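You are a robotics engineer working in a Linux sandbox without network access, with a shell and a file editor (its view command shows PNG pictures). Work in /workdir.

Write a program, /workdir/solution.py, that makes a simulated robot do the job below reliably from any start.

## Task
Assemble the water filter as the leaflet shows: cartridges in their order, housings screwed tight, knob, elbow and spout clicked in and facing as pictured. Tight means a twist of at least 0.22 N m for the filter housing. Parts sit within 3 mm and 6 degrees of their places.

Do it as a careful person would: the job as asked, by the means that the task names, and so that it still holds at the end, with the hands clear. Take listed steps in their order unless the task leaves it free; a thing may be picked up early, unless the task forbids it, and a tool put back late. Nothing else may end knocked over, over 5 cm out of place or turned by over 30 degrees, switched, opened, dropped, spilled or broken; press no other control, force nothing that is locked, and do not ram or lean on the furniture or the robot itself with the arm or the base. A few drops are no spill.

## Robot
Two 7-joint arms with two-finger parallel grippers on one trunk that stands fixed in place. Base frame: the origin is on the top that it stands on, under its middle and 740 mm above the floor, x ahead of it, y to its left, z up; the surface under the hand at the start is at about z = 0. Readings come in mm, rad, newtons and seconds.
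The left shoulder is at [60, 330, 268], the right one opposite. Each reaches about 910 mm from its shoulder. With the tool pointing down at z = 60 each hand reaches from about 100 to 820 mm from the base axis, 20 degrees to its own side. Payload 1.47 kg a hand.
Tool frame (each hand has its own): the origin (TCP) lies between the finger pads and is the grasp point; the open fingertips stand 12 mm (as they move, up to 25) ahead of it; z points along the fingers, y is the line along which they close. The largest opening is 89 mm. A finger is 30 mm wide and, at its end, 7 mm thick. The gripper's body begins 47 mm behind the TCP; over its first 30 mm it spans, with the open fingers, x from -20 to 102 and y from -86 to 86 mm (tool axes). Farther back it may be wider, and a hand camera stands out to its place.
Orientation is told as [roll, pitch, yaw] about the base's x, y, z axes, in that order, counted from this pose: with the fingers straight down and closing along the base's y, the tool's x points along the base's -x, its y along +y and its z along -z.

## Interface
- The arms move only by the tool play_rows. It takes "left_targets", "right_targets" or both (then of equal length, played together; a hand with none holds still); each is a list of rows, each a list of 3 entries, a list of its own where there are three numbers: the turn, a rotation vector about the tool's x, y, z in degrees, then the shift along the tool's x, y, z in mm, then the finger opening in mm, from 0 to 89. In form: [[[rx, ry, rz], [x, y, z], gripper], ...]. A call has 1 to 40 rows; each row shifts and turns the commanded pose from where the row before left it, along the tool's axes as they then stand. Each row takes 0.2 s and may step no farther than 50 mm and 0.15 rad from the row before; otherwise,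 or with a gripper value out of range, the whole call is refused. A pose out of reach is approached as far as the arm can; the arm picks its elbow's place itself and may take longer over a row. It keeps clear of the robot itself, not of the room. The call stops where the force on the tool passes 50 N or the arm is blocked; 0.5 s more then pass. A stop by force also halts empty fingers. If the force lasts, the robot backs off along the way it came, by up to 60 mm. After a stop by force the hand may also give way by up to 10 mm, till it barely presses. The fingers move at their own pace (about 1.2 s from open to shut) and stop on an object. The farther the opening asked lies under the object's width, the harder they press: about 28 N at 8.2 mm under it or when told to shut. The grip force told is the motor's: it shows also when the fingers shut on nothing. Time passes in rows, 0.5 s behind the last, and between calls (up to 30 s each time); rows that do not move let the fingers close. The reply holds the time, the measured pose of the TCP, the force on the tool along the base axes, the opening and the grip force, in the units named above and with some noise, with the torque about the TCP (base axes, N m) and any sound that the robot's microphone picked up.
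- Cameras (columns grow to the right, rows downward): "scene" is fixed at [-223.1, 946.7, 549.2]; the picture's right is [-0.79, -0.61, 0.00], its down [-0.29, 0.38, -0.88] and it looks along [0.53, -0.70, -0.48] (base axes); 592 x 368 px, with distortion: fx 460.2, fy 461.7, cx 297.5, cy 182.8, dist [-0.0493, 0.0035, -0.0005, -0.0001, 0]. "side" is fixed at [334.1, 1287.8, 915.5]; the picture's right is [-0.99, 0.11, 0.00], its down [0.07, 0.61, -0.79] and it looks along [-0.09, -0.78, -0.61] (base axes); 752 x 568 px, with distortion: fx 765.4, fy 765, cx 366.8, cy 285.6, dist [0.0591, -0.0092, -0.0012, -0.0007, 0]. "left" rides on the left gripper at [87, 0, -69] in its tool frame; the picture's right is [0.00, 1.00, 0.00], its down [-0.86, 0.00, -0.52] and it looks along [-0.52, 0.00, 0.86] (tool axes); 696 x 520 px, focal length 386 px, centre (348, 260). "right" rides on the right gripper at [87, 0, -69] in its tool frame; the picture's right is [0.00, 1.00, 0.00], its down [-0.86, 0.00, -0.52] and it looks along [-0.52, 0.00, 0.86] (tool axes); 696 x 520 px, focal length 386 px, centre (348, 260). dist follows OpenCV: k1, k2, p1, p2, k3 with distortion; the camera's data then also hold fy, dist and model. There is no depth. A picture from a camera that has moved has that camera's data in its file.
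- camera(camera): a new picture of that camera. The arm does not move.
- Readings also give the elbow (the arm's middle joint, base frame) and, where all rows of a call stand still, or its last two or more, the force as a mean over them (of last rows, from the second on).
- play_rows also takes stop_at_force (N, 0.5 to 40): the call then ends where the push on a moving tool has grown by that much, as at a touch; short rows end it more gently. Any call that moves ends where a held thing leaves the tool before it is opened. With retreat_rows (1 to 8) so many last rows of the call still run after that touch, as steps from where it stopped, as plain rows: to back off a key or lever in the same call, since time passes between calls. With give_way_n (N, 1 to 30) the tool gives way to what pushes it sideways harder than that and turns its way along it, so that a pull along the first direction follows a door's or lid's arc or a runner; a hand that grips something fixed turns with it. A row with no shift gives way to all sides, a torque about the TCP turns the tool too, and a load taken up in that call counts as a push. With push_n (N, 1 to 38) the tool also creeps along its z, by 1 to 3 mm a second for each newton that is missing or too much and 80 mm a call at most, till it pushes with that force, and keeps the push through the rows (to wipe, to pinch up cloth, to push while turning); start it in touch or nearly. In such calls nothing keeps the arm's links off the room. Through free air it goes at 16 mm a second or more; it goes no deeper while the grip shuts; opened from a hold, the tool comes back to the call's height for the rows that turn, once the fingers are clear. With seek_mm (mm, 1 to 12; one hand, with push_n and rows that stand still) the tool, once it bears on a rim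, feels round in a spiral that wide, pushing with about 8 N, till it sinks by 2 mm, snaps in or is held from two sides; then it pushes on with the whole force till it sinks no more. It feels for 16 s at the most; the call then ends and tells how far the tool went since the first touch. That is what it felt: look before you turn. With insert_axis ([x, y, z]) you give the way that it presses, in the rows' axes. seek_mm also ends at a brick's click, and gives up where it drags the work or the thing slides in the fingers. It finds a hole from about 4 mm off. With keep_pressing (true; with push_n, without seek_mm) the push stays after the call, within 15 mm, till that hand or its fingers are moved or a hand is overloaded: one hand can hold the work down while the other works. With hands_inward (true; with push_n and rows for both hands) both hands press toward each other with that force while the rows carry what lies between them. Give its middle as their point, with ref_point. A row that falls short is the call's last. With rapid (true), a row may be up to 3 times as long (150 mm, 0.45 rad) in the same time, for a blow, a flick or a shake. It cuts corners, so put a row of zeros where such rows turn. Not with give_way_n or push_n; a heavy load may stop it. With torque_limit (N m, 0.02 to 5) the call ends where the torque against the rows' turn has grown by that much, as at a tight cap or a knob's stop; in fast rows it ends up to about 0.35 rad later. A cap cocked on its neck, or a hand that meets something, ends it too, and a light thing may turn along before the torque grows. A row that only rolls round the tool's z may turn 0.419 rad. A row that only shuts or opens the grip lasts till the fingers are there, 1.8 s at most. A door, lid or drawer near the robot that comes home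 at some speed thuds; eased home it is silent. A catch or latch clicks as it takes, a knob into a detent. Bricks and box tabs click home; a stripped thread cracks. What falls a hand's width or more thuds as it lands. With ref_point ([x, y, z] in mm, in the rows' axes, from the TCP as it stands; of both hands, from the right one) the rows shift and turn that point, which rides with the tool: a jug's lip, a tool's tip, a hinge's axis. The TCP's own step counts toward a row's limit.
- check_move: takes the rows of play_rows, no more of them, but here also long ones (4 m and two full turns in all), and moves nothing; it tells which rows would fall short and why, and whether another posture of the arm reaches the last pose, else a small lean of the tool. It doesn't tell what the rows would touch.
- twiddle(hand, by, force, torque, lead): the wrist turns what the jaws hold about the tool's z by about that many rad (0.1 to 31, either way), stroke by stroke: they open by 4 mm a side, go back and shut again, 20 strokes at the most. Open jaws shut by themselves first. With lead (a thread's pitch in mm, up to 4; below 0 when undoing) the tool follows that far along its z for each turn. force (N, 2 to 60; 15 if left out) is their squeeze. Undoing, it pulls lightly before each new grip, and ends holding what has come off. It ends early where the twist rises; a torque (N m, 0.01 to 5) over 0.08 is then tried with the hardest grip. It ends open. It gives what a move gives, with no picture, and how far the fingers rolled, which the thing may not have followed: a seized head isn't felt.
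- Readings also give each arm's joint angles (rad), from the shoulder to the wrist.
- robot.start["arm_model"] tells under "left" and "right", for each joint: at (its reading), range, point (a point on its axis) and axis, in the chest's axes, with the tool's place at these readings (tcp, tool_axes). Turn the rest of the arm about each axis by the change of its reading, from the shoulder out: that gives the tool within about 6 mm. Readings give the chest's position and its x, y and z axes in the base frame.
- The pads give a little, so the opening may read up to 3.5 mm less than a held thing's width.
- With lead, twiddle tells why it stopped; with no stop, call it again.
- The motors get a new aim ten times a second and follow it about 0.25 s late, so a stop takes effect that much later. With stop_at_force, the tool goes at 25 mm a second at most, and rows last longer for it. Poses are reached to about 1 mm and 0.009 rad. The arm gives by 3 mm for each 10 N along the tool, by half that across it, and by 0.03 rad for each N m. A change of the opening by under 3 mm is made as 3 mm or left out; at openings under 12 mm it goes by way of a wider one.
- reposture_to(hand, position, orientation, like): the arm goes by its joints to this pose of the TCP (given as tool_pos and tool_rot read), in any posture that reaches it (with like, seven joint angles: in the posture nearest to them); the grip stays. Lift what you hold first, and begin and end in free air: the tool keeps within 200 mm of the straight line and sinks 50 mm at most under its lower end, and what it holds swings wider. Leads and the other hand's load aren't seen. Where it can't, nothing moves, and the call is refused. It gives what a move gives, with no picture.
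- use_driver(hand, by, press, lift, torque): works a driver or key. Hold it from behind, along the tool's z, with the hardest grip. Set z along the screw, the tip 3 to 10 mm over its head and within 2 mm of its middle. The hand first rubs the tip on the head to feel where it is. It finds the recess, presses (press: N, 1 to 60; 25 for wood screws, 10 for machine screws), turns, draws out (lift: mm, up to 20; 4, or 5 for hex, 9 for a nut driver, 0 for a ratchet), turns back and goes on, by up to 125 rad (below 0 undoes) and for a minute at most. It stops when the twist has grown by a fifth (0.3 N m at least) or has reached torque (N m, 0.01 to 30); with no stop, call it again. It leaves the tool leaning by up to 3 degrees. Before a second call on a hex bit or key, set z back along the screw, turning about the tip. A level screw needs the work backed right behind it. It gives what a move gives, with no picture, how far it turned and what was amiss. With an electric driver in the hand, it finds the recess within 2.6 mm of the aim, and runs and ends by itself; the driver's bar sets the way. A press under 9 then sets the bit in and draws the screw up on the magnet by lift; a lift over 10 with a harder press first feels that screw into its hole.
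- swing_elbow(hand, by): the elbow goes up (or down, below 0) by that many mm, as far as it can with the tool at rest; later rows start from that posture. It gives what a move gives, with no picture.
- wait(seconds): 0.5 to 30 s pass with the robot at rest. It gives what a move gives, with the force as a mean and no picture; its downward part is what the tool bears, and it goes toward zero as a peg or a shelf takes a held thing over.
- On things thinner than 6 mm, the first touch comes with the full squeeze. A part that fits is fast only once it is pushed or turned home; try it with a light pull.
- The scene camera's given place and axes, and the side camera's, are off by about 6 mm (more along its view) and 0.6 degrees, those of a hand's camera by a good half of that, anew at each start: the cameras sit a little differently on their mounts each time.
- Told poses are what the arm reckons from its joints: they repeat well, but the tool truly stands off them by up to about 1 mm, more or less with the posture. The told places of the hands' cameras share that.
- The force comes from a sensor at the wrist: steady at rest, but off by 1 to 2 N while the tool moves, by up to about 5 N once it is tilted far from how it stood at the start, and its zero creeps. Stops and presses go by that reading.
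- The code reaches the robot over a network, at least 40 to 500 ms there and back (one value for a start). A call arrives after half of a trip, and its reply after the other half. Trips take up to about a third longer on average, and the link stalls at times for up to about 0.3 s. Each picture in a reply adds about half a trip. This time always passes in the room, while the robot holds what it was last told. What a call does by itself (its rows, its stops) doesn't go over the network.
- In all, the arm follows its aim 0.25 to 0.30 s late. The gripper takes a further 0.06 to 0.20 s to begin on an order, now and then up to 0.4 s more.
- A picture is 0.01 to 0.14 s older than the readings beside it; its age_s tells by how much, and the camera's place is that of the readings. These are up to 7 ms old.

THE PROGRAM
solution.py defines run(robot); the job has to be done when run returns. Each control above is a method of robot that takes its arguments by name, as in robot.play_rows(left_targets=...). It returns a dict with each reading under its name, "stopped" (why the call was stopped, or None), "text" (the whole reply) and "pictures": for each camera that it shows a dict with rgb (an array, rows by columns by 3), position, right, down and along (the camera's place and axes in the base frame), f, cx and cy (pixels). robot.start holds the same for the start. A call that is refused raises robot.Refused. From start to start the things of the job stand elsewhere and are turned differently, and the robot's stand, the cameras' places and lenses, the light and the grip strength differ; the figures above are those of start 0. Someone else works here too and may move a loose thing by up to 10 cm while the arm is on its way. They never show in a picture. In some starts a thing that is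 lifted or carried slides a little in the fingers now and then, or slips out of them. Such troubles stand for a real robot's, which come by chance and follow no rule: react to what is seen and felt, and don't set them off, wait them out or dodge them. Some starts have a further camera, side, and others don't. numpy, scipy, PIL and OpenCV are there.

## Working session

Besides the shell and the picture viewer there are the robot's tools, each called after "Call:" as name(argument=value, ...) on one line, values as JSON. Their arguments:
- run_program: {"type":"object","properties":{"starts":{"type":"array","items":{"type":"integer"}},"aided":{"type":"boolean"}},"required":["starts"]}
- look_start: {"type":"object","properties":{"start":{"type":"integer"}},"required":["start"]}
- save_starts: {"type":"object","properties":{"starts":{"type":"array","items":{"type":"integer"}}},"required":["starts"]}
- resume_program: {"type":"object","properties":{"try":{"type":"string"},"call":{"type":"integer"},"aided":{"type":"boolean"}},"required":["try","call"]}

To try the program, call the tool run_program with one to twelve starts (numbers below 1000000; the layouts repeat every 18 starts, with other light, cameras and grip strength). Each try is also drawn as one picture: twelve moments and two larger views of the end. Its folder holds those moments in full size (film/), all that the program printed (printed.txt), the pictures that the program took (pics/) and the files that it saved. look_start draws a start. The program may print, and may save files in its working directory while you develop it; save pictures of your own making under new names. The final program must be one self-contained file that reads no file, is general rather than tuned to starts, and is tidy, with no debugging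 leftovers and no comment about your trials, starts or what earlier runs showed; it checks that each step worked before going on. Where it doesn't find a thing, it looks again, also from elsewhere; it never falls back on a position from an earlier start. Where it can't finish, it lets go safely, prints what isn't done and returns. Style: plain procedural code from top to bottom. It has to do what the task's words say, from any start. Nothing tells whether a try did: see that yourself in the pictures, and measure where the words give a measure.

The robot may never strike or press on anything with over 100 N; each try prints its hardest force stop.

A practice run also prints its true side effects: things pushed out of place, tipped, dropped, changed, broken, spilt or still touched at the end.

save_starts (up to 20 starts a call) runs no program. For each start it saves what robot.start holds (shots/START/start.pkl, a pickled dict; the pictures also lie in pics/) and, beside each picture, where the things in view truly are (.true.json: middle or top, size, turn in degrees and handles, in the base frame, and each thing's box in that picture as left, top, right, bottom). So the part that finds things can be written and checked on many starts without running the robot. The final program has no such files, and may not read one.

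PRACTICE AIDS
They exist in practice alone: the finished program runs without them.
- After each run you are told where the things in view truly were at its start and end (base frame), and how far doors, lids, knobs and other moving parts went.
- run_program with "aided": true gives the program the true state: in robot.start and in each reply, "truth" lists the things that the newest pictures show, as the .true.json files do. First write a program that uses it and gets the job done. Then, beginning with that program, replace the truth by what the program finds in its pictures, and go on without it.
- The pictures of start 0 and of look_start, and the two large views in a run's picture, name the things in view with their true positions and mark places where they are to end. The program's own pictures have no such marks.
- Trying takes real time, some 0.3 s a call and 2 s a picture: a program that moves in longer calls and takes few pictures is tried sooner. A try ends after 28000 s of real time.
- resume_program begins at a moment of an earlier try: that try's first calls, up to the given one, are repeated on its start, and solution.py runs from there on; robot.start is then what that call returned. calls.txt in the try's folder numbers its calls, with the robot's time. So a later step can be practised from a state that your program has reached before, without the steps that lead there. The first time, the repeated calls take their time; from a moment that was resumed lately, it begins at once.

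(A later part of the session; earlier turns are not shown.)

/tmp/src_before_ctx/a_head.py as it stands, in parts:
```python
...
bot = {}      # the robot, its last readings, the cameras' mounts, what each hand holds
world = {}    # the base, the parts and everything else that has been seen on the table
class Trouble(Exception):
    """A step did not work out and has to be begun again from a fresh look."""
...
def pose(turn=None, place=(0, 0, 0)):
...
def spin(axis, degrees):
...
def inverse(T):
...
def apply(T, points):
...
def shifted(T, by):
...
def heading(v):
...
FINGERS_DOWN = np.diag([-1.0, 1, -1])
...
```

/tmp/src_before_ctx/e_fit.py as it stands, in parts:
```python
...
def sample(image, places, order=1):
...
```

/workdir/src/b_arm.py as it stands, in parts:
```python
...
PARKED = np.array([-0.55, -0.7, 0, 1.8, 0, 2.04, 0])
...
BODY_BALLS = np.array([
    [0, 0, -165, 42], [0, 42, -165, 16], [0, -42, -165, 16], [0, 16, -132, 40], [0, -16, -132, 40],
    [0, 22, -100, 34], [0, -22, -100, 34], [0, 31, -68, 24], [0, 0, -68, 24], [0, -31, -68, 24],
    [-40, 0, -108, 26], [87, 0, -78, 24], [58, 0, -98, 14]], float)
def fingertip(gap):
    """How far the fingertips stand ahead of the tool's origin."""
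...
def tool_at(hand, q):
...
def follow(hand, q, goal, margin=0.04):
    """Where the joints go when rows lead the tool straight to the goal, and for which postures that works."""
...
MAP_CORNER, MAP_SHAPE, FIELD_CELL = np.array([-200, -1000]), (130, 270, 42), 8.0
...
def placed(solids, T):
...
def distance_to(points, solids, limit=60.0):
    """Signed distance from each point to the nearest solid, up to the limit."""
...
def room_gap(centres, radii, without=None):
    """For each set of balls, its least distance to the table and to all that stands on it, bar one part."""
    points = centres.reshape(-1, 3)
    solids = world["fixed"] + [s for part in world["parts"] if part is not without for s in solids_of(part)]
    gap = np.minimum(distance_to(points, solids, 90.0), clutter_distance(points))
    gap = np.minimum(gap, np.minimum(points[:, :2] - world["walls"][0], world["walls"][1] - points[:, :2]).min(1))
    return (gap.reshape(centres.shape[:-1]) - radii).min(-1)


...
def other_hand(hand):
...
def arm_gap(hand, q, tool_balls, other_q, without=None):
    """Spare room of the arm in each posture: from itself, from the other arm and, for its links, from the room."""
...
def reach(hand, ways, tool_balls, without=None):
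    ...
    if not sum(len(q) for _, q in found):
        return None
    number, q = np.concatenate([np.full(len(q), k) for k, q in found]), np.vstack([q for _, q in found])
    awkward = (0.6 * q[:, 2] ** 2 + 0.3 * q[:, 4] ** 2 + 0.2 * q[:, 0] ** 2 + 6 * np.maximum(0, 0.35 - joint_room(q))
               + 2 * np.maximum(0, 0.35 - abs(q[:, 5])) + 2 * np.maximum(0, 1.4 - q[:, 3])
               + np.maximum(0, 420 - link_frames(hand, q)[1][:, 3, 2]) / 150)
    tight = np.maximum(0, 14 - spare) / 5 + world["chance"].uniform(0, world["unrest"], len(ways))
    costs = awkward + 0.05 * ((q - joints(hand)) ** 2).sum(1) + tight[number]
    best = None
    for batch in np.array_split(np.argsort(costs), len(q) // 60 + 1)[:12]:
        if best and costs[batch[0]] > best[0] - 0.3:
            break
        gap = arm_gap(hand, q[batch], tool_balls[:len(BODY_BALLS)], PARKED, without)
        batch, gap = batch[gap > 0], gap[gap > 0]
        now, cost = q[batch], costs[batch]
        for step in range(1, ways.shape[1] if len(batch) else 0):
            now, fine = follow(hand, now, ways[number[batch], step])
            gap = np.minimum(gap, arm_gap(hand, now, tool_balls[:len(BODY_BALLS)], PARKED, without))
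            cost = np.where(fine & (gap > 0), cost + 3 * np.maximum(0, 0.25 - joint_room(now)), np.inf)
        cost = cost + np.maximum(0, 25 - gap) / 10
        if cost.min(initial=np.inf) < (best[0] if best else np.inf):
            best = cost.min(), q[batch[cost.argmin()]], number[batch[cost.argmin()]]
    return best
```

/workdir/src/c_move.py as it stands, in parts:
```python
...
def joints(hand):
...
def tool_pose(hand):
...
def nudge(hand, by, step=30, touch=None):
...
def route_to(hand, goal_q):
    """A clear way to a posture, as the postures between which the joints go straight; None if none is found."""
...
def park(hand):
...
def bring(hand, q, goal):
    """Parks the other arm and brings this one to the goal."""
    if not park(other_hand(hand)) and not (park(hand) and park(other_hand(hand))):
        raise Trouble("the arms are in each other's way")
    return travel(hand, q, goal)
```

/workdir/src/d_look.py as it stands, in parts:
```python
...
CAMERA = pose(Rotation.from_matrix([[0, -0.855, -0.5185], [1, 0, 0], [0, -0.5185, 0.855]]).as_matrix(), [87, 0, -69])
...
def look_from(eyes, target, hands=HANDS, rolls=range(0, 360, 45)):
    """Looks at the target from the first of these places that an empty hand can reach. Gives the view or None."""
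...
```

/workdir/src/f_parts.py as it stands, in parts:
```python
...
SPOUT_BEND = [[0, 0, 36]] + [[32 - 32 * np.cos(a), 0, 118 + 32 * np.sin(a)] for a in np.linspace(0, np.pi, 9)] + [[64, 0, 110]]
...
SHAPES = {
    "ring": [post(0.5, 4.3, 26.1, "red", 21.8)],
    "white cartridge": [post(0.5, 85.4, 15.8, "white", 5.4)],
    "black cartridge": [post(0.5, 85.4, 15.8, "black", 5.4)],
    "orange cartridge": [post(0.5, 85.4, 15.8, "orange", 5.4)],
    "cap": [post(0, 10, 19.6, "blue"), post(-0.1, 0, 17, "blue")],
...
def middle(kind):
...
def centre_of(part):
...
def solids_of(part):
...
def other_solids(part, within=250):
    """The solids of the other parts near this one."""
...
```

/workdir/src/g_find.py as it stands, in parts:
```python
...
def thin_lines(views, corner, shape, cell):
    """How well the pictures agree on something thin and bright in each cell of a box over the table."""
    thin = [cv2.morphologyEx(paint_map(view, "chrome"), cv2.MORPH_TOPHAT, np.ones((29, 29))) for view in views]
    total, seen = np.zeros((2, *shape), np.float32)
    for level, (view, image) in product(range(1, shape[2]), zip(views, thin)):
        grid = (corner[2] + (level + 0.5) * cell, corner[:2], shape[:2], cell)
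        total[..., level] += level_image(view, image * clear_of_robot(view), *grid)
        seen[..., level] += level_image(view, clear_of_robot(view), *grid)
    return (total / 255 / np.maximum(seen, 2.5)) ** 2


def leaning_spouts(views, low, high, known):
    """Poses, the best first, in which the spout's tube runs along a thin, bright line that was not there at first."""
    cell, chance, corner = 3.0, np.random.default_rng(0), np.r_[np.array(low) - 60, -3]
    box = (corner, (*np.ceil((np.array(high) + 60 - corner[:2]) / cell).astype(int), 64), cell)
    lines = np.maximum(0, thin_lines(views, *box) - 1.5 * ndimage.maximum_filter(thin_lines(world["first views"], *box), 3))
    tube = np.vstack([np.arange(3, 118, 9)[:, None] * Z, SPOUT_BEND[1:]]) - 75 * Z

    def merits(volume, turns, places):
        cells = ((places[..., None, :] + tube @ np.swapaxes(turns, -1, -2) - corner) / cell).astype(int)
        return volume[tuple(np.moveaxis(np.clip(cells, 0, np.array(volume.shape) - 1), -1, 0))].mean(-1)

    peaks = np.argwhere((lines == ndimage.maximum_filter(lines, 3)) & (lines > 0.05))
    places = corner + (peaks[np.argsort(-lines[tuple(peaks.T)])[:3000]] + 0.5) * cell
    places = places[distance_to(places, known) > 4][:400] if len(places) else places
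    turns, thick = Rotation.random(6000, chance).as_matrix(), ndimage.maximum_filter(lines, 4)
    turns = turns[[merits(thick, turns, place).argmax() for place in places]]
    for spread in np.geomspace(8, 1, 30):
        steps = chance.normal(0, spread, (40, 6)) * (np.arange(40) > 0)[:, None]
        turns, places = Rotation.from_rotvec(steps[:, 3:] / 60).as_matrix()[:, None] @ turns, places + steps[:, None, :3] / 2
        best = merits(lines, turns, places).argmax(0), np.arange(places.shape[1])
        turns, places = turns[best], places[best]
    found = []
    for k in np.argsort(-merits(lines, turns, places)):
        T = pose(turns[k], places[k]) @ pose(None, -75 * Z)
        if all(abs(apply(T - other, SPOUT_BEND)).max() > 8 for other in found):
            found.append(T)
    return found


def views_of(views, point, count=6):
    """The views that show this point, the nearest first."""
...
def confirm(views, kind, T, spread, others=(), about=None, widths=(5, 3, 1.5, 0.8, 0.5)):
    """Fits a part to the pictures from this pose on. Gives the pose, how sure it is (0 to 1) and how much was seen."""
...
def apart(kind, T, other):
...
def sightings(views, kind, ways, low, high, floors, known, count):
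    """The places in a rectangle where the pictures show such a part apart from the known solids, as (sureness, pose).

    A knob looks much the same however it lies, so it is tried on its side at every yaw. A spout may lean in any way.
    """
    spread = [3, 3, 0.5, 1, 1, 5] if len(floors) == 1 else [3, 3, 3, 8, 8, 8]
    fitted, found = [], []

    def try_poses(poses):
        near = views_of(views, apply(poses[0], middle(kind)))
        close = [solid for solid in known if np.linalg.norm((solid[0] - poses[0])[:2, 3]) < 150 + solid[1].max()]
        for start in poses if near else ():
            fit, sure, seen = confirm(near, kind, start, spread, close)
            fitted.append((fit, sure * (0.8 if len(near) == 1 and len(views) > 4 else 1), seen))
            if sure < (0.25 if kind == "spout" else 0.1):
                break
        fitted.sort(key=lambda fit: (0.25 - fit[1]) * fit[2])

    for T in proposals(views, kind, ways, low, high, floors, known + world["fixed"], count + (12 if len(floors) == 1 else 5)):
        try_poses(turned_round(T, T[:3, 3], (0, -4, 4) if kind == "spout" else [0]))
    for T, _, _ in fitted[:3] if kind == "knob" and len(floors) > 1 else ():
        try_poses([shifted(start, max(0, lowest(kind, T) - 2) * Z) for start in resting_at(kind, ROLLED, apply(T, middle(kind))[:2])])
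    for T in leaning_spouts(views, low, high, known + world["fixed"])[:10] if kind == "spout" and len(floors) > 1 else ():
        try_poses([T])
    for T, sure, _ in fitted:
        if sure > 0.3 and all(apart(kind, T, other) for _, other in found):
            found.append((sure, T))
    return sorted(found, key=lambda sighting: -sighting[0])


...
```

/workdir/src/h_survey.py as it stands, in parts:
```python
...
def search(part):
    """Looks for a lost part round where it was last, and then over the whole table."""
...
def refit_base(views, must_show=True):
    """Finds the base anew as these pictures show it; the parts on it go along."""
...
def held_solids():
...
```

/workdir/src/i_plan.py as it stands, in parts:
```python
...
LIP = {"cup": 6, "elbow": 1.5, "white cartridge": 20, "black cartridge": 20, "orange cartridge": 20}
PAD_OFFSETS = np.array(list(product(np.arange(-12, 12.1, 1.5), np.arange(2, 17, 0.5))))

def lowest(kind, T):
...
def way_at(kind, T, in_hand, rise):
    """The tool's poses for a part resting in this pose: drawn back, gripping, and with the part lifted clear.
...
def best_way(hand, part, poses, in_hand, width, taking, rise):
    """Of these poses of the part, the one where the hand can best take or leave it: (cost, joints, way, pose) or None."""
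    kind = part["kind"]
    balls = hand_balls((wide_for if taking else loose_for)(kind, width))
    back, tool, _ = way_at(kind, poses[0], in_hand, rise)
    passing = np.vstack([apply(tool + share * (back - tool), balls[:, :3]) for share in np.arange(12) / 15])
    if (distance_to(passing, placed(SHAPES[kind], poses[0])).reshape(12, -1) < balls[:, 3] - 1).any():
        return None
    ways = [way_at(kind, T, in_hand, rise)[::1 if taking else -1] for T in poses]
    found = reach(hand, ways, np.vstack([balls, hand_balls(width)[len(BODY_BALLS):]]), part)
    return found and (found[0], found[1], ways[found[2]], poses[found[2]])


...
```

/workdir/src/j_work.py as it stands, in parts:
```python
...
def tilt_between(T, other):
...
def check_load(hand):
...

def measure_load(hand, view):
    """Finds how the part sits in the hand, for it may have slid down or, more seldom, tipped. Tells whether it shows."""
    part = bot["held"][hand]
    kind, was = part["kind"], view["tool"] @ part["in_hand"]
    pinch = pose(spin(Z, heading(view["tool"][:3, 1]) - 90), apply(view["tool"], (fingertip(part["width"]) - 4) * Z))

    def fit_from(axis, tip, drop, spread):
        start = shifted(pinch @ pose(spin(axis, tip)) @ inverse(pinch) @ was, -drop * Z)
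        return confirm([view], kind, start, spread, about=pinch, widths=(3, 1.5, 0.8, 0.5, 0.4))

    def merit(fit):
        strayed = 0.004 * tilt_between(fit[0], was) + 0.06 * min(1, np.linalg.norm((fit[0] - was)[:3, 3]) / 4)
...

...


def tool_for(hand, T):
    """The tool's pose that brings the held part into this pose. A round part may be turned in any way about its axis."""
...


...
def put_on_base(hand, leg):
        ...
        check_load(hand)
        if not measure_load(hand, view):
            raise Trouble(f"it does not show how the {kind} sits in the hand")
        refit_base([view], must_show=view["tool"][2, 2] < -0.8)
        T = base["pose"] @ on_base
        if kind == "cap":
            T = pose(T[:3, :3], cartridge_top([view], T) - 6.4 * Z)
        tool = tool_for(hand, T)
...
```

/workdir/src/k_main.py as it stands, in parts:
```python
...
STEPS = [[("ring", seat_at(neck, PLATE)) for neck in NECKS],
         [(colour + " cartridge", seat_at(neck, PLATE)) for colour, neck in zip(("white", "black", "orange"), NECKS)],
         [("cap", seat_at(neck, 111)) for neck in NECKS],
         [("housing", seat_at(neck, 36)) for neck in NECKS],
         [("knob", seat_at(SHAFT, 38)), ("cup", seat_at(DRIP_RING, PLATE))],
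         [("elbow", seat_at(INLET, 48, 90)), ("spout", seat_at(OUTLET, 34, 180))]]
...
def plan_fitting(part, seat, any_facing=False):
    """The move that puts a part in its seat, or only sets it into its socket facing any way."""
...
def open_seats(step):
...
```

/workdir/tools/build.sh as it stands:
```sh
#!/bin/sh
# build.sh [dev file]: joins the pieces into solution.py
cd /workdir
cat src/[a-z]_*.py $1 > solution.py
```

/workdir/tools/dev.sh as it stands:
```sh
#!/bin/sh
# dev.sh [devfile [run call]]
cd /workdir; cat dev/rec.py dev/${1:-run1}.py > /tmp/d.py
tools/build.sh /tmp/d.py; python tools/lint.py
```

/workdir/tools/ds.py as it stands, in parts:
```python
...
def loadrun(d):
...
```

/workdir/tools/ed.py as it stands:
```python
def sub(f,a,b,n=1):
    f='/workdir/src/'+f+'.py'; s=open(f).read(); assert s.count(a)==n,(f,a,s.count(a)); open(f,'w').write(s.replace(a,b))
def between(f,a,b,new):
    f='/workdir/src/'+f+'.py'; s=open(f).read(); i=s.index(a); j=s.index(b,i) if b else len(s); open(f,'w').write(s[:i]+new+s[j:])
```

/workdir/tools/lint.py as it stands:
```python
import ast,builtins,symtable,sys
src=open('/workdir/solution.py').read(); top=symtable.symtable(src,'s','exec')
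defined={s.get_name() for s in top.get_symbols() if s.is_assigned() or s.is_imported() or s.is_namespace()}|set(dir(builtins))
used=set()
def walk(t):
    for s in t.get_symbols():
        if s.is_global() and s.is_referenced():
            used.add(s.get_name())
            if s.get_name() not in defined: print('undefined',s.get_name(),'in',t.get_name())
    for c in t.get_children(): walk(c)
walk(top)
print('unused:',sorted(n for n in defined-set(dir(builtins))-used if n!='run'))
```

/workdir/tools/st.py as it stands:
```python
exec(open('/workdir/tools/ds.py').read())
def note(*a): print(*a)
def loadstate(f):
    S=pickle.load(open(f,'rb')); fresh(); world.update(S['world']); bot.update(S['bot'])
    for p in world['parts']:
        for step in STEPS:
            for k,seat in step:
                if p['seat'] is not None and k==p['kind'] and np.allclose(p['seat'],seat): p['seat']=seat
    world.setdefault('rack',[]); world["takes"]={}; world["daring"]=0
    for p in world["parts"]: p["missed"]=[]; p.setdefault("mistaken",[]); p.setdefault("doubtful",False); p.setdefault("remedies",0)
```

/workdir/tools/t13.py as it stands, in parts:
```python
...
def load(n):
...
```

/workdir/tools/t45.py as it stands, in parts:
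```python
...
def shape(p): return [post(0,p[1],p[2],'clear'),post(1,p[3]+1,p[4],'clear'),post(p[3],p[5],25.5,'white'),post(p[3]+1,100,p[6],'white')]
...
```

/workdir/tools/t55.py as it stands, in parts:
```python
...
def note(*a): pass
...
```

```bash
cd /workdir; cp -r src /tmp/src_before_side; cat > /tmp/e.py <<'E'
exec(open('/workdir/tools/ed.py').read())
# finder
sub('g_find', '''    tube = np.vstack([np.arange(3, 118, 9)''', '''    on_map = (corner[:2] + cell * (np.moveaxis(np.indices(lines.shape[:2]), 0, -1) + 0.5) - MAP_CORNER) / FIELD_CELL - 0.5
    lines *= cell * np.arange(lines.shape[2]) > sample(world["heights"].T, on_map, 0)[..., None] - 25
    tube = np.vstack([np.arange(3, 118, 9)''')
sub('g_find', '''        if all(abs(apply(T - other, SPOUT_BEND)).max() > 8 for other in found):
''', '''        strays = np.array([abs(apply(T - other, SPOUT_BEND)).max() for other in found])
        if all(strays > 8) and sum(not apart("spout", T, other) for other in found) < 3:
''')
sub('g_find', '''known + world["fixed"])[:10] if kind''', '''known + world["fixed"])[:16] if kind''')
# pads
sub('i_plan', '''PAD_OFFSETS = ''', '''PAD_FACES = np.array(list(product(range(-15, 16, 5), (-0.5, 0.5), range(-40, 1, 5))))
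PAD_OFFSETS = ''')
sub('i_plan', '''    ways = [way_at(kind, T, in_hand, rise)[::1 if taking else -1] for T in poses]
''', '''    if distance_to(apply(tool, PAD_FACES * [1, width, 1] + fingertip(width) * Z), placed(SHAPES[kind], poses[0])).min() < -3:
        return None
    ways = [way_at(kind, T, in_hand, rise)[::1 if taking else -1] for T in poses]
''')
# the other arm waits where it is while it holds something
sub('b_arm', '''    solids = world["fixed"] + [s for part in world["parts"] if part is not without for s in solids_of(part)]
''', '''    solids = world["fixed"] + [s for part in world["parts"] if part is not without for s in solids_of(part)]
    solids += held_solids() if without is None else []
''')
sub('b_arm', '''    best = None
    for batch in''', '''    best, other_q = None, joints(other_hand(hand)) if bot["held"][other_hand(hand)] else PARKED
    for batch in''')
sub('b_arm', '''arm_gap(hand, q[batch], tool_balls[:len(BODY_BALLS)], PARKED, without)''', '''arm_gap(hand, q[batch], tool_balls[:len(BODY_BALLS)], other_q, without)''')
sub('b_arm', '''arm_gap(hand, now, tool_balls[:len(BODY_BALLS)], PARKED, without)''', '''arm_gap(hand, now, tool_balls[:len(BODY_BALLS)], other_q, without)''')
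sub('c_move', '''    """Parks the other arm and brings this one to the goal."""
    if not park(other_hand(hand)) and not (park(hand) and park(other_hand(hand))):
''', '''    """Parks the other arm, unless it holds something, and brings this one to the goal."""
    other = other_hand(hand)
    if not bot["held"][other] and not park(other) and not (park(hand) and park(other)):
''')
between('j_work', 'def measure_load', 'def tool_for', '''def side_view(hand):
    """A picture by the other hand of what this one holds, along the line on which it could tip. Gives a list of one or none."""
    part, other, base = bot["held"][hand], other_hand(hand), world["base"]
    place, line = apply(tool_pose(hand) @ part["in_hand"], middle(part["kind"])), heading(tool_pose(hand)[:3, 1])
    eyes = [place + spin(Z, line + side + aside) @ eye for aside in (0, 25, -25, 50, -50)
            for eye in ([270, 0, 110], [230, 0, 210]) for side in (0, 180)]
    view = look_from(eyes, place - 40 * Z, [other])
    park(other)
    if view is None:
        return []
    others = other_solids(base) + held_solids()
    T, sure, _ = confirm([view], "base", base["pose"], [1, 1, 1, 0.1, 0.1, 0.1], others, widths=(3, 2, 1.2, 0.8, 0.5))
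    note("side view", view["told"][:3, 3] - place, sure, (T - base["pose"])[:3, 3])
    if sure > 0.35:
        view["told"] = base["pose"] @ inverse(T) @ view["told"]
    return [view]


def measure_load(hand, view):
    """Finds how the part sits in the hand, for it may have slid down or, more seldom, tipped. Tells whether it shows.

    The hand's own picture does not tell these apart for a spout, so that is also looked at from the side.
    """
    part = bot["held"][hand]
    kind, was, others = part["kind"], view["tool"] @ part["in_hand"], other_solids(part)
    pinch = pose(spin(Z, heading(view["tool"][:3, 1]) - 90), apply(view["tool"], (fingertip(part["width"]) - 4) * Z))
    views = [view] + (side_view(hand) if kind == "spout" else [])
    check_load(hand)

    def fit_from(axis, tip, drop, spread):
        start = shifted(pinch @ pose(spin(axis, tip)) @ inverse(pinch) @ was, -drop * Z)
        return confirm(views, kind, start, spread, others if views[1:] else (), pinch, (3, 1.5, 0.8, 0.5, 0.4))

    def merit(fit):
        strayed = 0.004 * tilt_between(fit[0], was) + 0.06 * min(1, np.linalg.norm((fit[0] - was)[:3, 3]) / 4)
        return (fit[1] - 0.15 - strayed) * np.sqrt(min(fit[2], fits[0][2] + 10))

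    fits = [fit_from(Y, 0, drop, [0.7, 0.4, 1 if drop else 0.5, 0.7, 1, 1]) for drop in range(0, 21, 2)]
    if views[1:]:
        fits += [fit_from(Y, tip, drop, [2, 0.5, 2, 1, 2, 1]) for tip, drop in product(range(-21, 22, 3), (0, 5, 10, 15))]
    elif max(fits, key=merit)[1] < 0.5:
        tips = product((X, Y), range(-84, 85, 8), [0]) if kind == "ring" else product([Y], range(-36, 37, 8), (0, 6, 12))
        fits += [fit_from(*tip, [2, 0.5, 2, 2, 4, 2]) for tip in tips]
    T, sure, _ = max(fits, key=merit)
    note("in hand", part["kind"], fits[0][1], sure, *(lambda c: (c[:3, 3], np.degrees(Rotation.from_matrix(c[:3, :3]).as_rotvec())))(inverse(pinch) @ T @ inverse(was) @ pinch))
    if sure > 0.35:
        part["in_hand"] = inverse(view["tool"]) @ T
    return sure > 0.35


''')
sub('j_work', '''        if not measure_load(hand, view):
            raise Trouble(f"it does not show how the {kind} sits in the hand")
        refit_base([view], must_show=view["tool"][2, 2] < -0.8)
''', '''        refit_base([view], must_show=view["tool"][2, 2] < -0.8)
        if not measure_load(hand, view):
            raise Trouble(f"it does not show how the {kind} sits in the hand")
''')
E
python /tmp/e.py; grep -n "def room_gap" -A8 src/b_arm.py | head -12
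for r in runs/039_start* runs/040_start*; do python - $r <<'E'
import pickle,sys,re,glob,numpy as np
d=sys.argv[1]; txt=open(d+'/printed.txt').read()
m=re.search(r'#(\d+) t\d+ DROP spout',txt)
if m:
    c=int(m.group(1)); sp=re.search(r'#(\d+) t\d+ spotted spout',txt)
    if sp:
        e=int(sp.group(1)); L=pickle.load(open(d+'/log.pkl','rb')); vs=[v for v in L['views'] if c<v['call']<=e][4:]
        t=[t for v in vs for t in v['truth'] if t['name']=='filter spout']
        st=max(s for s in [int(re.findall(r'state_(\d+)',f)[0]) for f in glob.glob(d+'/state_*')] if s<c)
        if t: print('%s:%d:%d:%d:%d:%d:%d'%(d.split('/')[-1],st,vs[0]['call'],e,*t[0]['centre']))
E
done > /tmp/cases.txt; cat /tmp/cases.txt | tr '\n' ' '
```

```text
178:def room_gap(centres, radii, without=None):
179-    """For each set of balls, its least distance to the table and to all that stands on it, bar one part."""
180-    points = centres.reshape(-1, 3)
181-    solids = world["fixed"] + [s for part in world["parts"] if part is not without for s in solids_of(part)]
182-    solids += held_solids() if without is None else []
183-    gap = np.minimum(distance_to(points, solids, 90.0), clutter_distance(points))
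184-    gap = np.minimum(gap, np.minimum(points[:, :2] - world["walls"][0], world["walls"][1] - points[:, :2]).min(1))
185-    return (gap.reshape(centres.shape[:-1]) - radii).min(-1)
186-
039_start140:280:310:329:295:-354:20 039_start141:140:169:187:322:105:11 039_start143:224:256:276:340:-213:14 039_start145:163:192:211:325:-190:28 039_start146:115:146:164:308:-305:19 039_start148:192:223:243:238:-466:33 039_start154:194:226:246:333:-148:11 040_start140:168:198:216:322:-323:21 040_start141:178:208:226:332:41:11 040_start143:209:241:264:327:-220:19 040_start145:186:215:234:351:-94:77 040_start146:101:132:166:320:-252:18 040_start148:161:191:210:244:-488:23 040_start154:226:257:278:309:-207:12 
```

```bash
cd /workdir; (python tools/t55.py $(head -7 /tmp/cases.txt) > /tmp/f1.txt 2>&1 & python tools/t55.py $(tail -7 /tmp/cases.txt) > /tmp/f2.txt 2>&1; wait); cat /tmp/f1.txt /tmp/f2.txt | cut -c1-200
```

```text
039_start140:280:310:329:295:-354:20 7 19s [('0.53', 2), ('0.44', 203), ('0.42', 365), ('0.37', 318)]
039_start141:140:169:187:322:105:11 7 14s [('0.54', 1), ('0.35', 274), ('0.34', 60), ('0.32', 295)]
039_start143:224:256:276:340:-213:14 7 20s [('0.64', 1), ('0.53', 372), ('0.45', 274), ('0.44', 331)]
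039_start145:163:192:211:325:-190:28 7 21s [('0.64', 17), ('0.60', 361), ('0.60', 55), ('0.48', 272)]
039_start146:115:146:164:308:-305:19 7 19s [('0.60', 2), ('0.47', 358), ('0.45', 306), ('0.44', 57)]
039_start148:192:223:243:238:-466:33 7 14s [('0.58', 1), ('0.43', 310), ('0.37', 188), ('0.36', 87)]
039_start154:194:226:246:333:-148:11 7 17s [('0.60', 2), ('0.47', 57), ('0.43', 320), ('0.39', 152)]
040_start140:168:198:216:322:-323:21 7 19s [('0.54', 10), ('0.40', 307), ('0.35', 232), ('0.32', 57)]
040_start141:178:208:226:332:41:11 7 15s [('0.54', 2), ('0.49', 62), ('0.35', 297), ('0.32', 196)]
040_start143:209:241:264:327:-220:19 7 18s [('0.75', 1), ('0.48', 68), ('0.46', 284), ('0.45', 283)]
040_start145:186:215:234:351:-94:77 7 20s [('0.50', 284), ('0.47', 306), ('0.47', 329), ('0.47', 262)]
040_start146:101:132:166:320:-252:18 11 18s [('0.47', 5), ('0.42', 320), ('0.36', 51), ('0.36', 350)]
040_start148:161:191:210:244:-488:23 7 12s [('0.61', 0), ('0.45', 412), ('0.45', 169), ('0.43', 298)]
040_start154:226:257:278:309:-207:12 7 17s [('0.62', 3), ('0.44', 295), ('0.40', 94), ('0.38', 160)]
```

```bash
cd /workdir; cat > /tmp/q3.py <<'E'
exec(open('/workdir/tools/st.py').read())
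d='/workdir/runs/040_start145'; L=loadrun(d); views=[v for v in L['views'] if 215<=v['call']<=234]
loadstate(d+'/state_186.pkl'); world['first views']=[v for v in L['views'] if v['tag']=='survey']
p=[p for p in world['parts'] if p['kind']=='spout'][0]; last=centre_of(p)[:2]; T0=p['pose']; p['pose']=None; known=other_solids(p)
best=[]
for yaw in range(0,360,30):
    T=pose(spin(spin(Z,yaw)@X,29),T0[:3,3]+5*Z)@pose(T0[:3,:3]); T=shifted(T,np.array([351,-94,77])-apply(T,middle('spout')))
    F,s,n=confirm(views_of(views,apply(T,middle('spout'))),'spout',T,[3,3,3,8,8,8],known); best.append((s,yaw,F))
s,yaw,F=max(best,key=lambda b:b[0]); print(s,yaw,apply(F,middle('spout')),F[:3,3])
low,high=last-220,last+220; cell=3.0; corner=np.r_[low-60,-3]; box = (corner, (*np.ceil((np.array(high) + 60 - corner[:2]) / cell).astype(int), 64), cell)
a=thin_lines(views,*box); b=ndimage.maximum_filter(thin_lines(world['first views'],*box),3)
tube = np.vstack([np.arange(3, 118, 9)[:, None] * Z, SPOUT_BEND[1:]]); c=((apply(F,tube)-corner)/cell).astype(int)
print(a[tuple(c.T)]); print(b[tuple(c.T)]); print(sample(world['heights'].T,(apply(F,tube)[:,:2]-MAP_CORNER)/8-.5,0), apply(F,tube)[:,2].round())
for T in leaning_spouts(views,low,high,known+world['fixed'])[:16]: print(apply(T,middle('spout')).round(),sample(world['heights'].T,(apply(T,tube)[::4,:2]-MAP_CORNER)/8-.5,0))
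E
python /tmp/q3.py
```

```text
0.6978346456692913 240 [350.44 -93.31  78.11] [ 409.23 -104.14   20.7 ]
[0.08 0.18 0.4  0.63 0.29 0.06 0.13 0.16 0.17 0.23 0.35 0.6  0.62 0.79 0.53 0.52 0.53 0.88 0.86 0.32 0.3  0.43 0.4 ]
[0.15 0.74 0.92 0.68 0.09 0.05 0.06 0.08 0.1  0.12 0.08 0.08 0.04 0.07 0.08 0.03 0.   0.   0.   0.   0.   0.   0.  ]
[ 0.  0.  0.  0.  0.  0.  0. 16.  0.  0.  0.  0.  0.  0.  0.  0.  0.  0.  0.  0.  0.  0.  0.] [ 23.  31.  39.  47.  55.  63.  71.  78.  86.  94. 102. 110. 118. 124. 134. 141. 143. 141. 134. 125. 113. 101.  94.]
[ 467. -308.  208.] [48. 48. 48. 48.  0.  8.]
[ 465. -341.  205.] [80.  8. 80.  0. 16. 80.]
[ 469. -307.  195.] [48. 48. 48. 48.  0.  8.]
[513. 180.  58.] [0. 0. 0. 0. 0. 0.]
[  96. -262.   74.] [0. 0. 0. 0. 0. 0.]
[ 536. -355.   67.] [ 0.  0.  0. 32. 24. 32.]
[513. 165.  62.] [ 0.  0.  0. 32.  0.  0.]
[ 460. -371.  174.] [64. 80.  8. 80. 80.  0.]
[ 466. -369.  177.] [72. 80.  8. 80. 80. 80.]
[ 540. -351.   68.] [32. 32.  0.  0. 24. 32.]
[ 536. -345.   66.] [32. 32. 24. 32.  0.  0.]
[ 441. -296.  209.] [32. 32. 32. 32.  0. 16.]
[ 479. -387.  141.] [ 0.  0. 24.  0. 56. 40.]
[ 465. -253.  215.] [ 0.  0. 64.  0. 80.  0.]
[ 511. -257.  208.] [0. 0. 0. 0. 0. 0.]
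[  96. -248.   62.] [0. 0. 0. 0. 0. 0.]
```

```bash
cd /workdir; cat > /tmp/e.py <<'E'
exec(open('/workdir/tools/ed.py').read())
sub('g_find', '''np.maximum(seen, 2.5)) ** 2''', '''np.maximum(seen, 3.5)) ** 2''')
sub('g_find', '''        strays = np.array([abs(apply(T - other, SPOUT_BEND)).max() for other in found])
        if all(strays > 8) and sum(not apart("spout", T, other) for other in found) < 3:
''', '''        new = all(abs(apply(T - other, SPOUT_BEND)).max() > 8 for other in found)
        if new and lowest("spout", T) < 70 and sum(not apart("spout", T, other) for other in found) < 3:
''')
E
python /tmp/e.py; (python tools/t55.py $(head -7 /tmp/cases.txt) > /tmp/f1.txt 2>&1 & python tools/t55.py $(tail -7 /tmp/cases.txt) > /tmp/f2.txt 2>&1; wait); cat /tmp/f1.txt /tmp/f2.txt | cut -c1-200
```

```text
039_start140:280:310:329:295:-354:20 7 17s [('0.50', 3), ('0.44', 203), ('0.42', 193), ('0.37', 318)]
039_start141:140:169:187:322:105:11 7 13s [('0.54', 1), ('0.35', 274), ('0.34', 60), ('0.32', 295)]
039_start143:224:256:276:340:-213:14 7 17s [('0.64', 1), ('0.45', 274), ('0.44', 331), ('0.44', 67)]
039_start145:163:192:211:325:-190:28 7 19s [('0.64', 17), ('0.60', 55), ('0.51', 263), ('0.48', 272)]
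039_start146:115:146:164:308:-305:19 7 17s [('0.60', 2), ('0.47', 358), ('0.46', 53), ('0.45', 306)]
039_start148:192:223:243:238:-466:33 7 13s [('0.58', 1), ('0.46', 113), ('0.43', 310), ('0.37', 188)]
039_start154:194:226:246:333:-148:11 7 17s [('0.60', 2), ('0.47', 57), ('0.43', 320), ('0.39', 152)]
040_start140:168:198:216:322:-323:21 7 17s [('0.54', 10), ('0.40', 307), ('0.35', 232), ('0.32', 57)]
040_start141:178:208:226:332:41:11 7 14s [('0.54', 2), ('0.49', 62), ('0.35', 297), ('0.32', 196)]
040_start143:209:241:264:327:-220:19 7 16s [('0.75', 1), ('0.48', 68), ('0.46', 284), ('0.45', 283)]
040_start145:186:215:234:351:-94:77 7 18s [('0.50', 284), ('0.48', 340), ('0.47', 329), ('0.46', 281)]
040_start146:101:132:166:320:-252:18 11 16s [('0.47', 5), ('0.42', 320), ('0.42', 54), ('0.35', 371)]
040_start148:161:191:210:244:-488:23 7 11s [('0.60', 0), ('0.45', 169), ('0.40', 248), ('0.39', 111)]
040_start154:226:257:278:309:-207:12 7 15s [('0.62', 3), ('0.44', 295), ('0.40', 94), ('0.39', 212)]
```

```bash
cd /workdir; cat >> /tmp/q3.py <<'E'
lines=np.maximum(0,a-1.5*b)
on_map = (corner[:2] + cell * (np.moveaxis(np.indices(lines.shape[:2]), 0, -1) + 0.5) - MAP_CORNER) / FIELD_CELL - 0.5
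lines *= cell * np.arange(lines.shape[2]) > sample(world["heights"].T, on_map, 0)[..., None] - 25
print('true merit',lines[tuple(c.T)].mean())
for T in leaning_spouts(views,low,high,known+world['fixed'])[:16:3]: print(lines[tuple(np.clip(((apply(T,tube)-corner)/cell).astype(int),0,np.array(lines.shape)-1).T)].mean())
peaks = np.argwhere((lines == ndimage.maximum_filter(lines, 3)) & (lines > 0.05))
places = corner + (peaks[np.argsort(-lines[tuple(peaks.T)])] + 0.5) * cell
dd=np.linalg.norm(places-apply(F,75*Z),axis=1); print(len(peaks),[(k,int(dd[k])) for k in np.flatnonzero(dd<15)])
E
python /tmp/q3.py | tail -9
```

```text
[ 423. -333.   70.] [ 8. 40.  0.  0. 48. 72.]
true merit 0.297388
0.44247404
0.41782656
0.3976397
0.37548935
0.31258634
0.30323115
17001 [(np.int64(2190), 8), (np.int64(2554), 9), (np.int64(3130), 4), (np.int64(3322), 7), (np.int64(4242), 12), (np.int64(4424), 10), (np.int64(4425), 10), (np.int64(4903), 11), (np.int64(6511), 5), (np.int64(7033), 12), (np.int64(16111), 10)]
```

```bash
cd /workdir; cat > /tmp/e.py <<'E'
exec(open('/workdir/tools/ed.py').read())
between('g_find', 'def leaning_spouts', '    for spread in np.geomspace(8, 1, 30)', '''def leaning_spouts(views, low, high, known):
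    """Poses, the best first, in which the spout's tube runs along a thin, bright line that was not there at first.

    Lines within other things do not count, and those far from the rectangle's middle count less.
    """
    cell, chance, corner = 3.0, np.random.default_rng(0), np.r_[low - 60, -3]
    box = (corner, (*np.ceil((high + 60 - corner[:2]) / cell).astype(int), 64), cell)
    lines = np.maximum(0, thin_lines(views, *box) - 1.5 * ndimage.maximum_filter(thin_lines(world["first views"], *box), 3))
    spots = corner[:2] + cell * (np.dstack(np.indices(lines.shape[:2])) + 0.5)
    lines *= cell * np.arange(64) > sample(world["heights"].T, (spots - MAP_CORNER) / FIELD_CELL - 0.5, 0)[..., None] - 25
    lines /= 1 + 2 * (((spots - (low + high) / 2) / (high - low)) ** 2).sum(2, keepdims=True)
    tube = np.vstack([np.arange(3, 118, 9)[:, None] * Z, SPOUT_BEND[1:]]) - 75 * Z

    def merits(volume, turns, places):
        cells = ((places[..., None, :] + tube @ np.swapaxes(turns, -1, -2) - corner) / cell).astype(int)
        return volume[tuple(np.moveaxis(np.clip(cells, 0, np.array(volume.shape) - 1), -1, 0))].mean(-1)

    peaks = np.argwhere((lines == ndimage.maximum_filter(lines, 3)) & (lines > 0.05))
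    peaks = corner + (peaks[np.argsort(-lines[tuple(peaks.T)])[:3000]] + 0.5) * cell
    if not len(peaks):
        return []
    any_turn, thick, turns, places = Rotation.random(6000, chance).as_matrix(), ndimage.maximum_filter(lines, 4), [], []
    for peak, on_tube in product(peaks[np.argsort(distance_to(peaks, known) < 4, kind="stable")[:300]], tube[[8, 17]]):
        turns.append(any_turn[merits(thick, any_turn, peak - any_turn @ on_tube).argmax()])
        places.append(peak - turns[-1] @ on_tube)
    turns, places = np.array(turns), np.array(places)
''')
E
python /tmp/e.py; (python tools/t55.py $(head -7 /tmp/cases.txt) > /tmp/f1.txt 2>&1 & python tools/t55.py $(tail -7 /tmp/cases.txt) > /tmp/f2.txt 2>&1; wait); cat /tmp/f1.txt /tmp/f2.txt | cut -c1-200
```

```text
039_start140:280:310:329:295:-354:20 7 19s [('0.50', 4), ('0.45', 163), ('0.44', 203), ('0.40', 184)]
039_start141:140:169:187:322:105:11 7 15s [('0.54', 2), ('0.35', 274), ('0.32', 295), ('0.31', 346)]
039_start143:224:256:276:340:-213:14 7 20s [('0.65', 1), ('0.45', 274), ('0.44', 331), ('0.43', 323)]
039_start145:163:192:211:325:-190:28 7 22s [('0.64', 17), ('0.60', 55), ('0.48', 272), ('0.48', 107)]
039_start146:115:146:164:308:-305:19 7 20s [('0.62', 1), ('0.47', 358), ('0.45', 306), ('0.44', 56)]
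039_start148:192:223:243:238:-466:33 7 15s [('0.57', 1), ('0.43', 310), ('0.37', 188), ('0.36', 87)]
039_start154:194:226:246:333:-148:11 7 19s [('0.60', 2), ('0.47', 57), ('0.43', 320), ('0.39', 152)]
040_start140:168:198:216:322:-323:21 7 19s [('0.54', 10), ('0.40', 307), ('0.40', 366), ('0.37', 56)]
040_start141:178:208:226:332:41:11 7 15s [('0.54', 4), ('0.49', 62), ('0.35', 297), ('0.32', 196)]
040_start143:209:241:264:327:-220:19 7 19s [('0.75', 1), ('0.48', 68), ('0.46', 284), ('0.45', 283)]
040_start145:186:215:234:351:-94:77 7 22s [('0.77', 2), ('0.50', 284), ('0.49', 356), ('0.47', 329)]
040_start146:101:132:166:320:-252:18 11 19s [('0.55', 2), ('0.42', 320), ('0.40', 48), ('0.37', 389)]
040_start148:161:191:210:244:-488:23 7 14s [('0.59', 0), ('0.45', 169), ('0.40', 248), ('0.38', 102)]
040_start154:226:257:278:309:-207:12 7 18s [('0.61', 1), ('0.44', 295), ('0.40', 55), ('0.40', 94)]
```

```bash
cd /workdir; cat > tools/t56.py <<'E'
# side views of the held spout, for the layouts
exec(open('/workdir/tools/st.py').read())
import re
def note(*a): pass
def setq(h,q):
    T=tool_at(h,q); bot['reading'].update({h+'_joint angles':q,h+'_tool_pos':T[:3,3],h+'_tool_rot':Rotation.from_matrix(T[:3,:3]@FINGERS_DOWN).as_euler('xyz')})
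def travel(h,q,goal=None):
    r=route_to(h,q); R.append(None if r is None else len(r))
    if r is not None: setq(h,q)
    return r is not None
def set_grip(*a): pass
def play(*a,**k): pass
class Got(Exception): pass
def snap(h): EYE.append((tool_pose(h)@CAMERA)[:3,3]); return None
seen=set()
for d in sorted(glob.glob('/workdir/runs/0[3-9]*_start*'),reverse=True):
    s=int(d.split('start')[-1]); m=re.search(r'#(\d+) t\d+ == MOVE spout \w+ seat',open(d+'/printed.txt').read())
    if s%18 in seen or not m or s%2!=int(sys.argv[1]) or not os.path.exists(d+'/state_%s.pkl'%m.group(1)): continue
    seen.add(s%18); loadstate(d+'/state_%s.pkl'%m.group(1))
    for kind,seat in open_seats(chain(*STEPS)):
        if kind!='spout':
            q=[q for q in world['parts'] if q['kind']==kind and q['seat'] is None][0]; q['seat']=seat; q['pose']=world['base']['pose']@seat
    p=[p for p in world['parts'] if p['kind']=='spout'][0]; plan=plan_fitting(p,STEPS[5][1][1])
    if not plan: print(s,'no plan'); continue
    h=plan['hand']; out=[]
    p.update(pose=None,in_hand=plan['in_hand'],width=10.2); bot['held'][h]=p; bot['reading'][h+'_finger_gap']=10
    q=plan['leave'][1]
    for goal in (plan['leave'][2][0],shifted(plan['leave'][2][1],26*Z)):
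        q=follow(h,q,goal)[0][0]; setq(h,q); setq(other_hand(h),PARKED); R=[]; EYE=[]; t=time.time()
        side_view(h); c=apply(tool_pose(h)@p['in_hand'],middle('spout'))
        out.append('%s %s %.0fs'%([(e-c).round().astype(int).tolist() for e in EYE],R,time.time()-t))
    print(s%18,h,'base y %.0f'%world['base']['pose'][1,3],*out,flush=True)
E
(timeout 500 python tools/t56.py 0 > /tmp/f1.txt 2>&1 & timeout 500 python tools/t56.py 1 > /tmp/f2.txt 2>&1; wait); cat /tmp/f1.txt /tmp/f2.txt | cut -c1-200 | sort -n
```

```text
0 left base y 194 [[83, -257, 110]] [1, 1] 0s [[83, -257, 110]] [1, 1] 0s
1 left base y 160 [[-3, -270, 110]] [1, 1] 0s [[-3, -270, 110]] [1, 1] 0s
2 right base y 51 [[8, 270, 110]] [1, 1] 0s [[8, 270, 110]] [1, 1] 0s
3 right base y 47 [[15, 270, 110]] [1, 1] 0s [[15, 270, 110]] [1, 1] 0s
4 right base y -71 [[-209, 171, 110]] [1, 1] 0s [[-209, 171, 110]] [2, 2] 0s
5 left base y 207 [[4, -270, 110]] [1, 1] 0s [[4, -270, 110]] [1, 1] 0s
6 right base y 6 [[12, 270, 110]] [1, 1] 0s [[12, 270, 110]] [1, 1] 0s
7 left base y 343 [[2, -270, 110]] [1, 1] 0s [[2, -270, 110]] [1, 1] 0s
8 left base y 215 [[-4, -270, 110]] [1, 1] 0s [[-4, -270, 110]] [1, 1] 0s
9 left base y 139 [[17, -269, 110]] [1, 1] 0s [[17, -269, 110]] [1, 1] 0s
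10 left base y 169 [[-8, -270, 110]] [1, 1] 0s [[-8, -270, 110]] [1, 1] 0s
12 right base y 176 [[-3, 270, 110]] [1, 1] 0s [[-3, 270, 110]] [1, 1] 0s
13 left base y 95 [[1, -270, 110]] [1, 1] 0s [[1, -270, 110]] [1, 1] 0s
14 right base y -6 [[0, 270, 110]] [1, 1] 0s [[0, 270, 110]] [1, 1] 0s
15 left base y 334 [[-7, -270, 110]] [1, 1] 0s [[-7, -270, 110]] [1, 1] 0s
16 right base y -6 [[5, 270, 110]] [1, 1] 0s [[5, 270, 110]] [1, 1] 0s
17 right base y 145 [[0, 270, 110]] [1, 1] 0s [[0, 270, 110]] [None, 1, 1] 12s
```

```bash
cd /workdir; cat > dev/x8.py <<'E'
MOST_TROUBLES = 7
STEPS[:] = [STEPS[5][1:]]
DROPPED = set()
_take = take
def take(part, plan):
    _take(part, plan)
    hand, kind = plan["hand"], part["kind"]
    rng = np.random.default_rng(int(abs(world["base"]["pose"][1, 3]) * 100) + len(DROPPED))
    if kind == "spout" and kind not in DROPPED:
        DROPPED.add(kind)
        g = bot["grip"][hand]
        R = tool_pose(hand)[:3, :3]
        nudge(hand, -rng.uniform(0, 50) * Z)
        turn = R.T @ (spin(Z, rng.uniform(0, 360)) @ X) * 2.5
        play(hand, [(turn, np.zeros(3))] * int(rng.integers(1, 4)))
        set_grip(hand, min(89, part["width"] + 14)); set_grip(hand, g)
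        note("DROP", kind)
        check_load(hand)
    elif kind == "spout" and plan["end"] == "seat" and "wrong" not in DROPPED:
        DROPPED.add("wrong")
        at = pose(None, (fingertip(10) - 4) * Z); a = rng.uniform(-7, 7)
        part["in_hand"] = shifted(at @ pose(spin(Y, a)) @ inverse(at) @ part["in_hand"], tool_pose(hand)[2, :3] * 5)
        note("WRONG", a)
E
cat dev/run1.py dev/x8.py > dev/x8full.py; tools/dev.sh x8full; grep -n "INSPECT" dev/*.py | head -4
```

```text
unused: ['time']
dev/run1.py:59:    if INSPECT and k != LOG.setdefault("step", k):
dev/run1.py:60:        LOG["step"] = k; LOG["tag"] = "inspect"; note("== INSPECT"); views = inspect()
dev/run1.py:65:INSPECT = False
dev/x1.py:10:INSPECT = False
```

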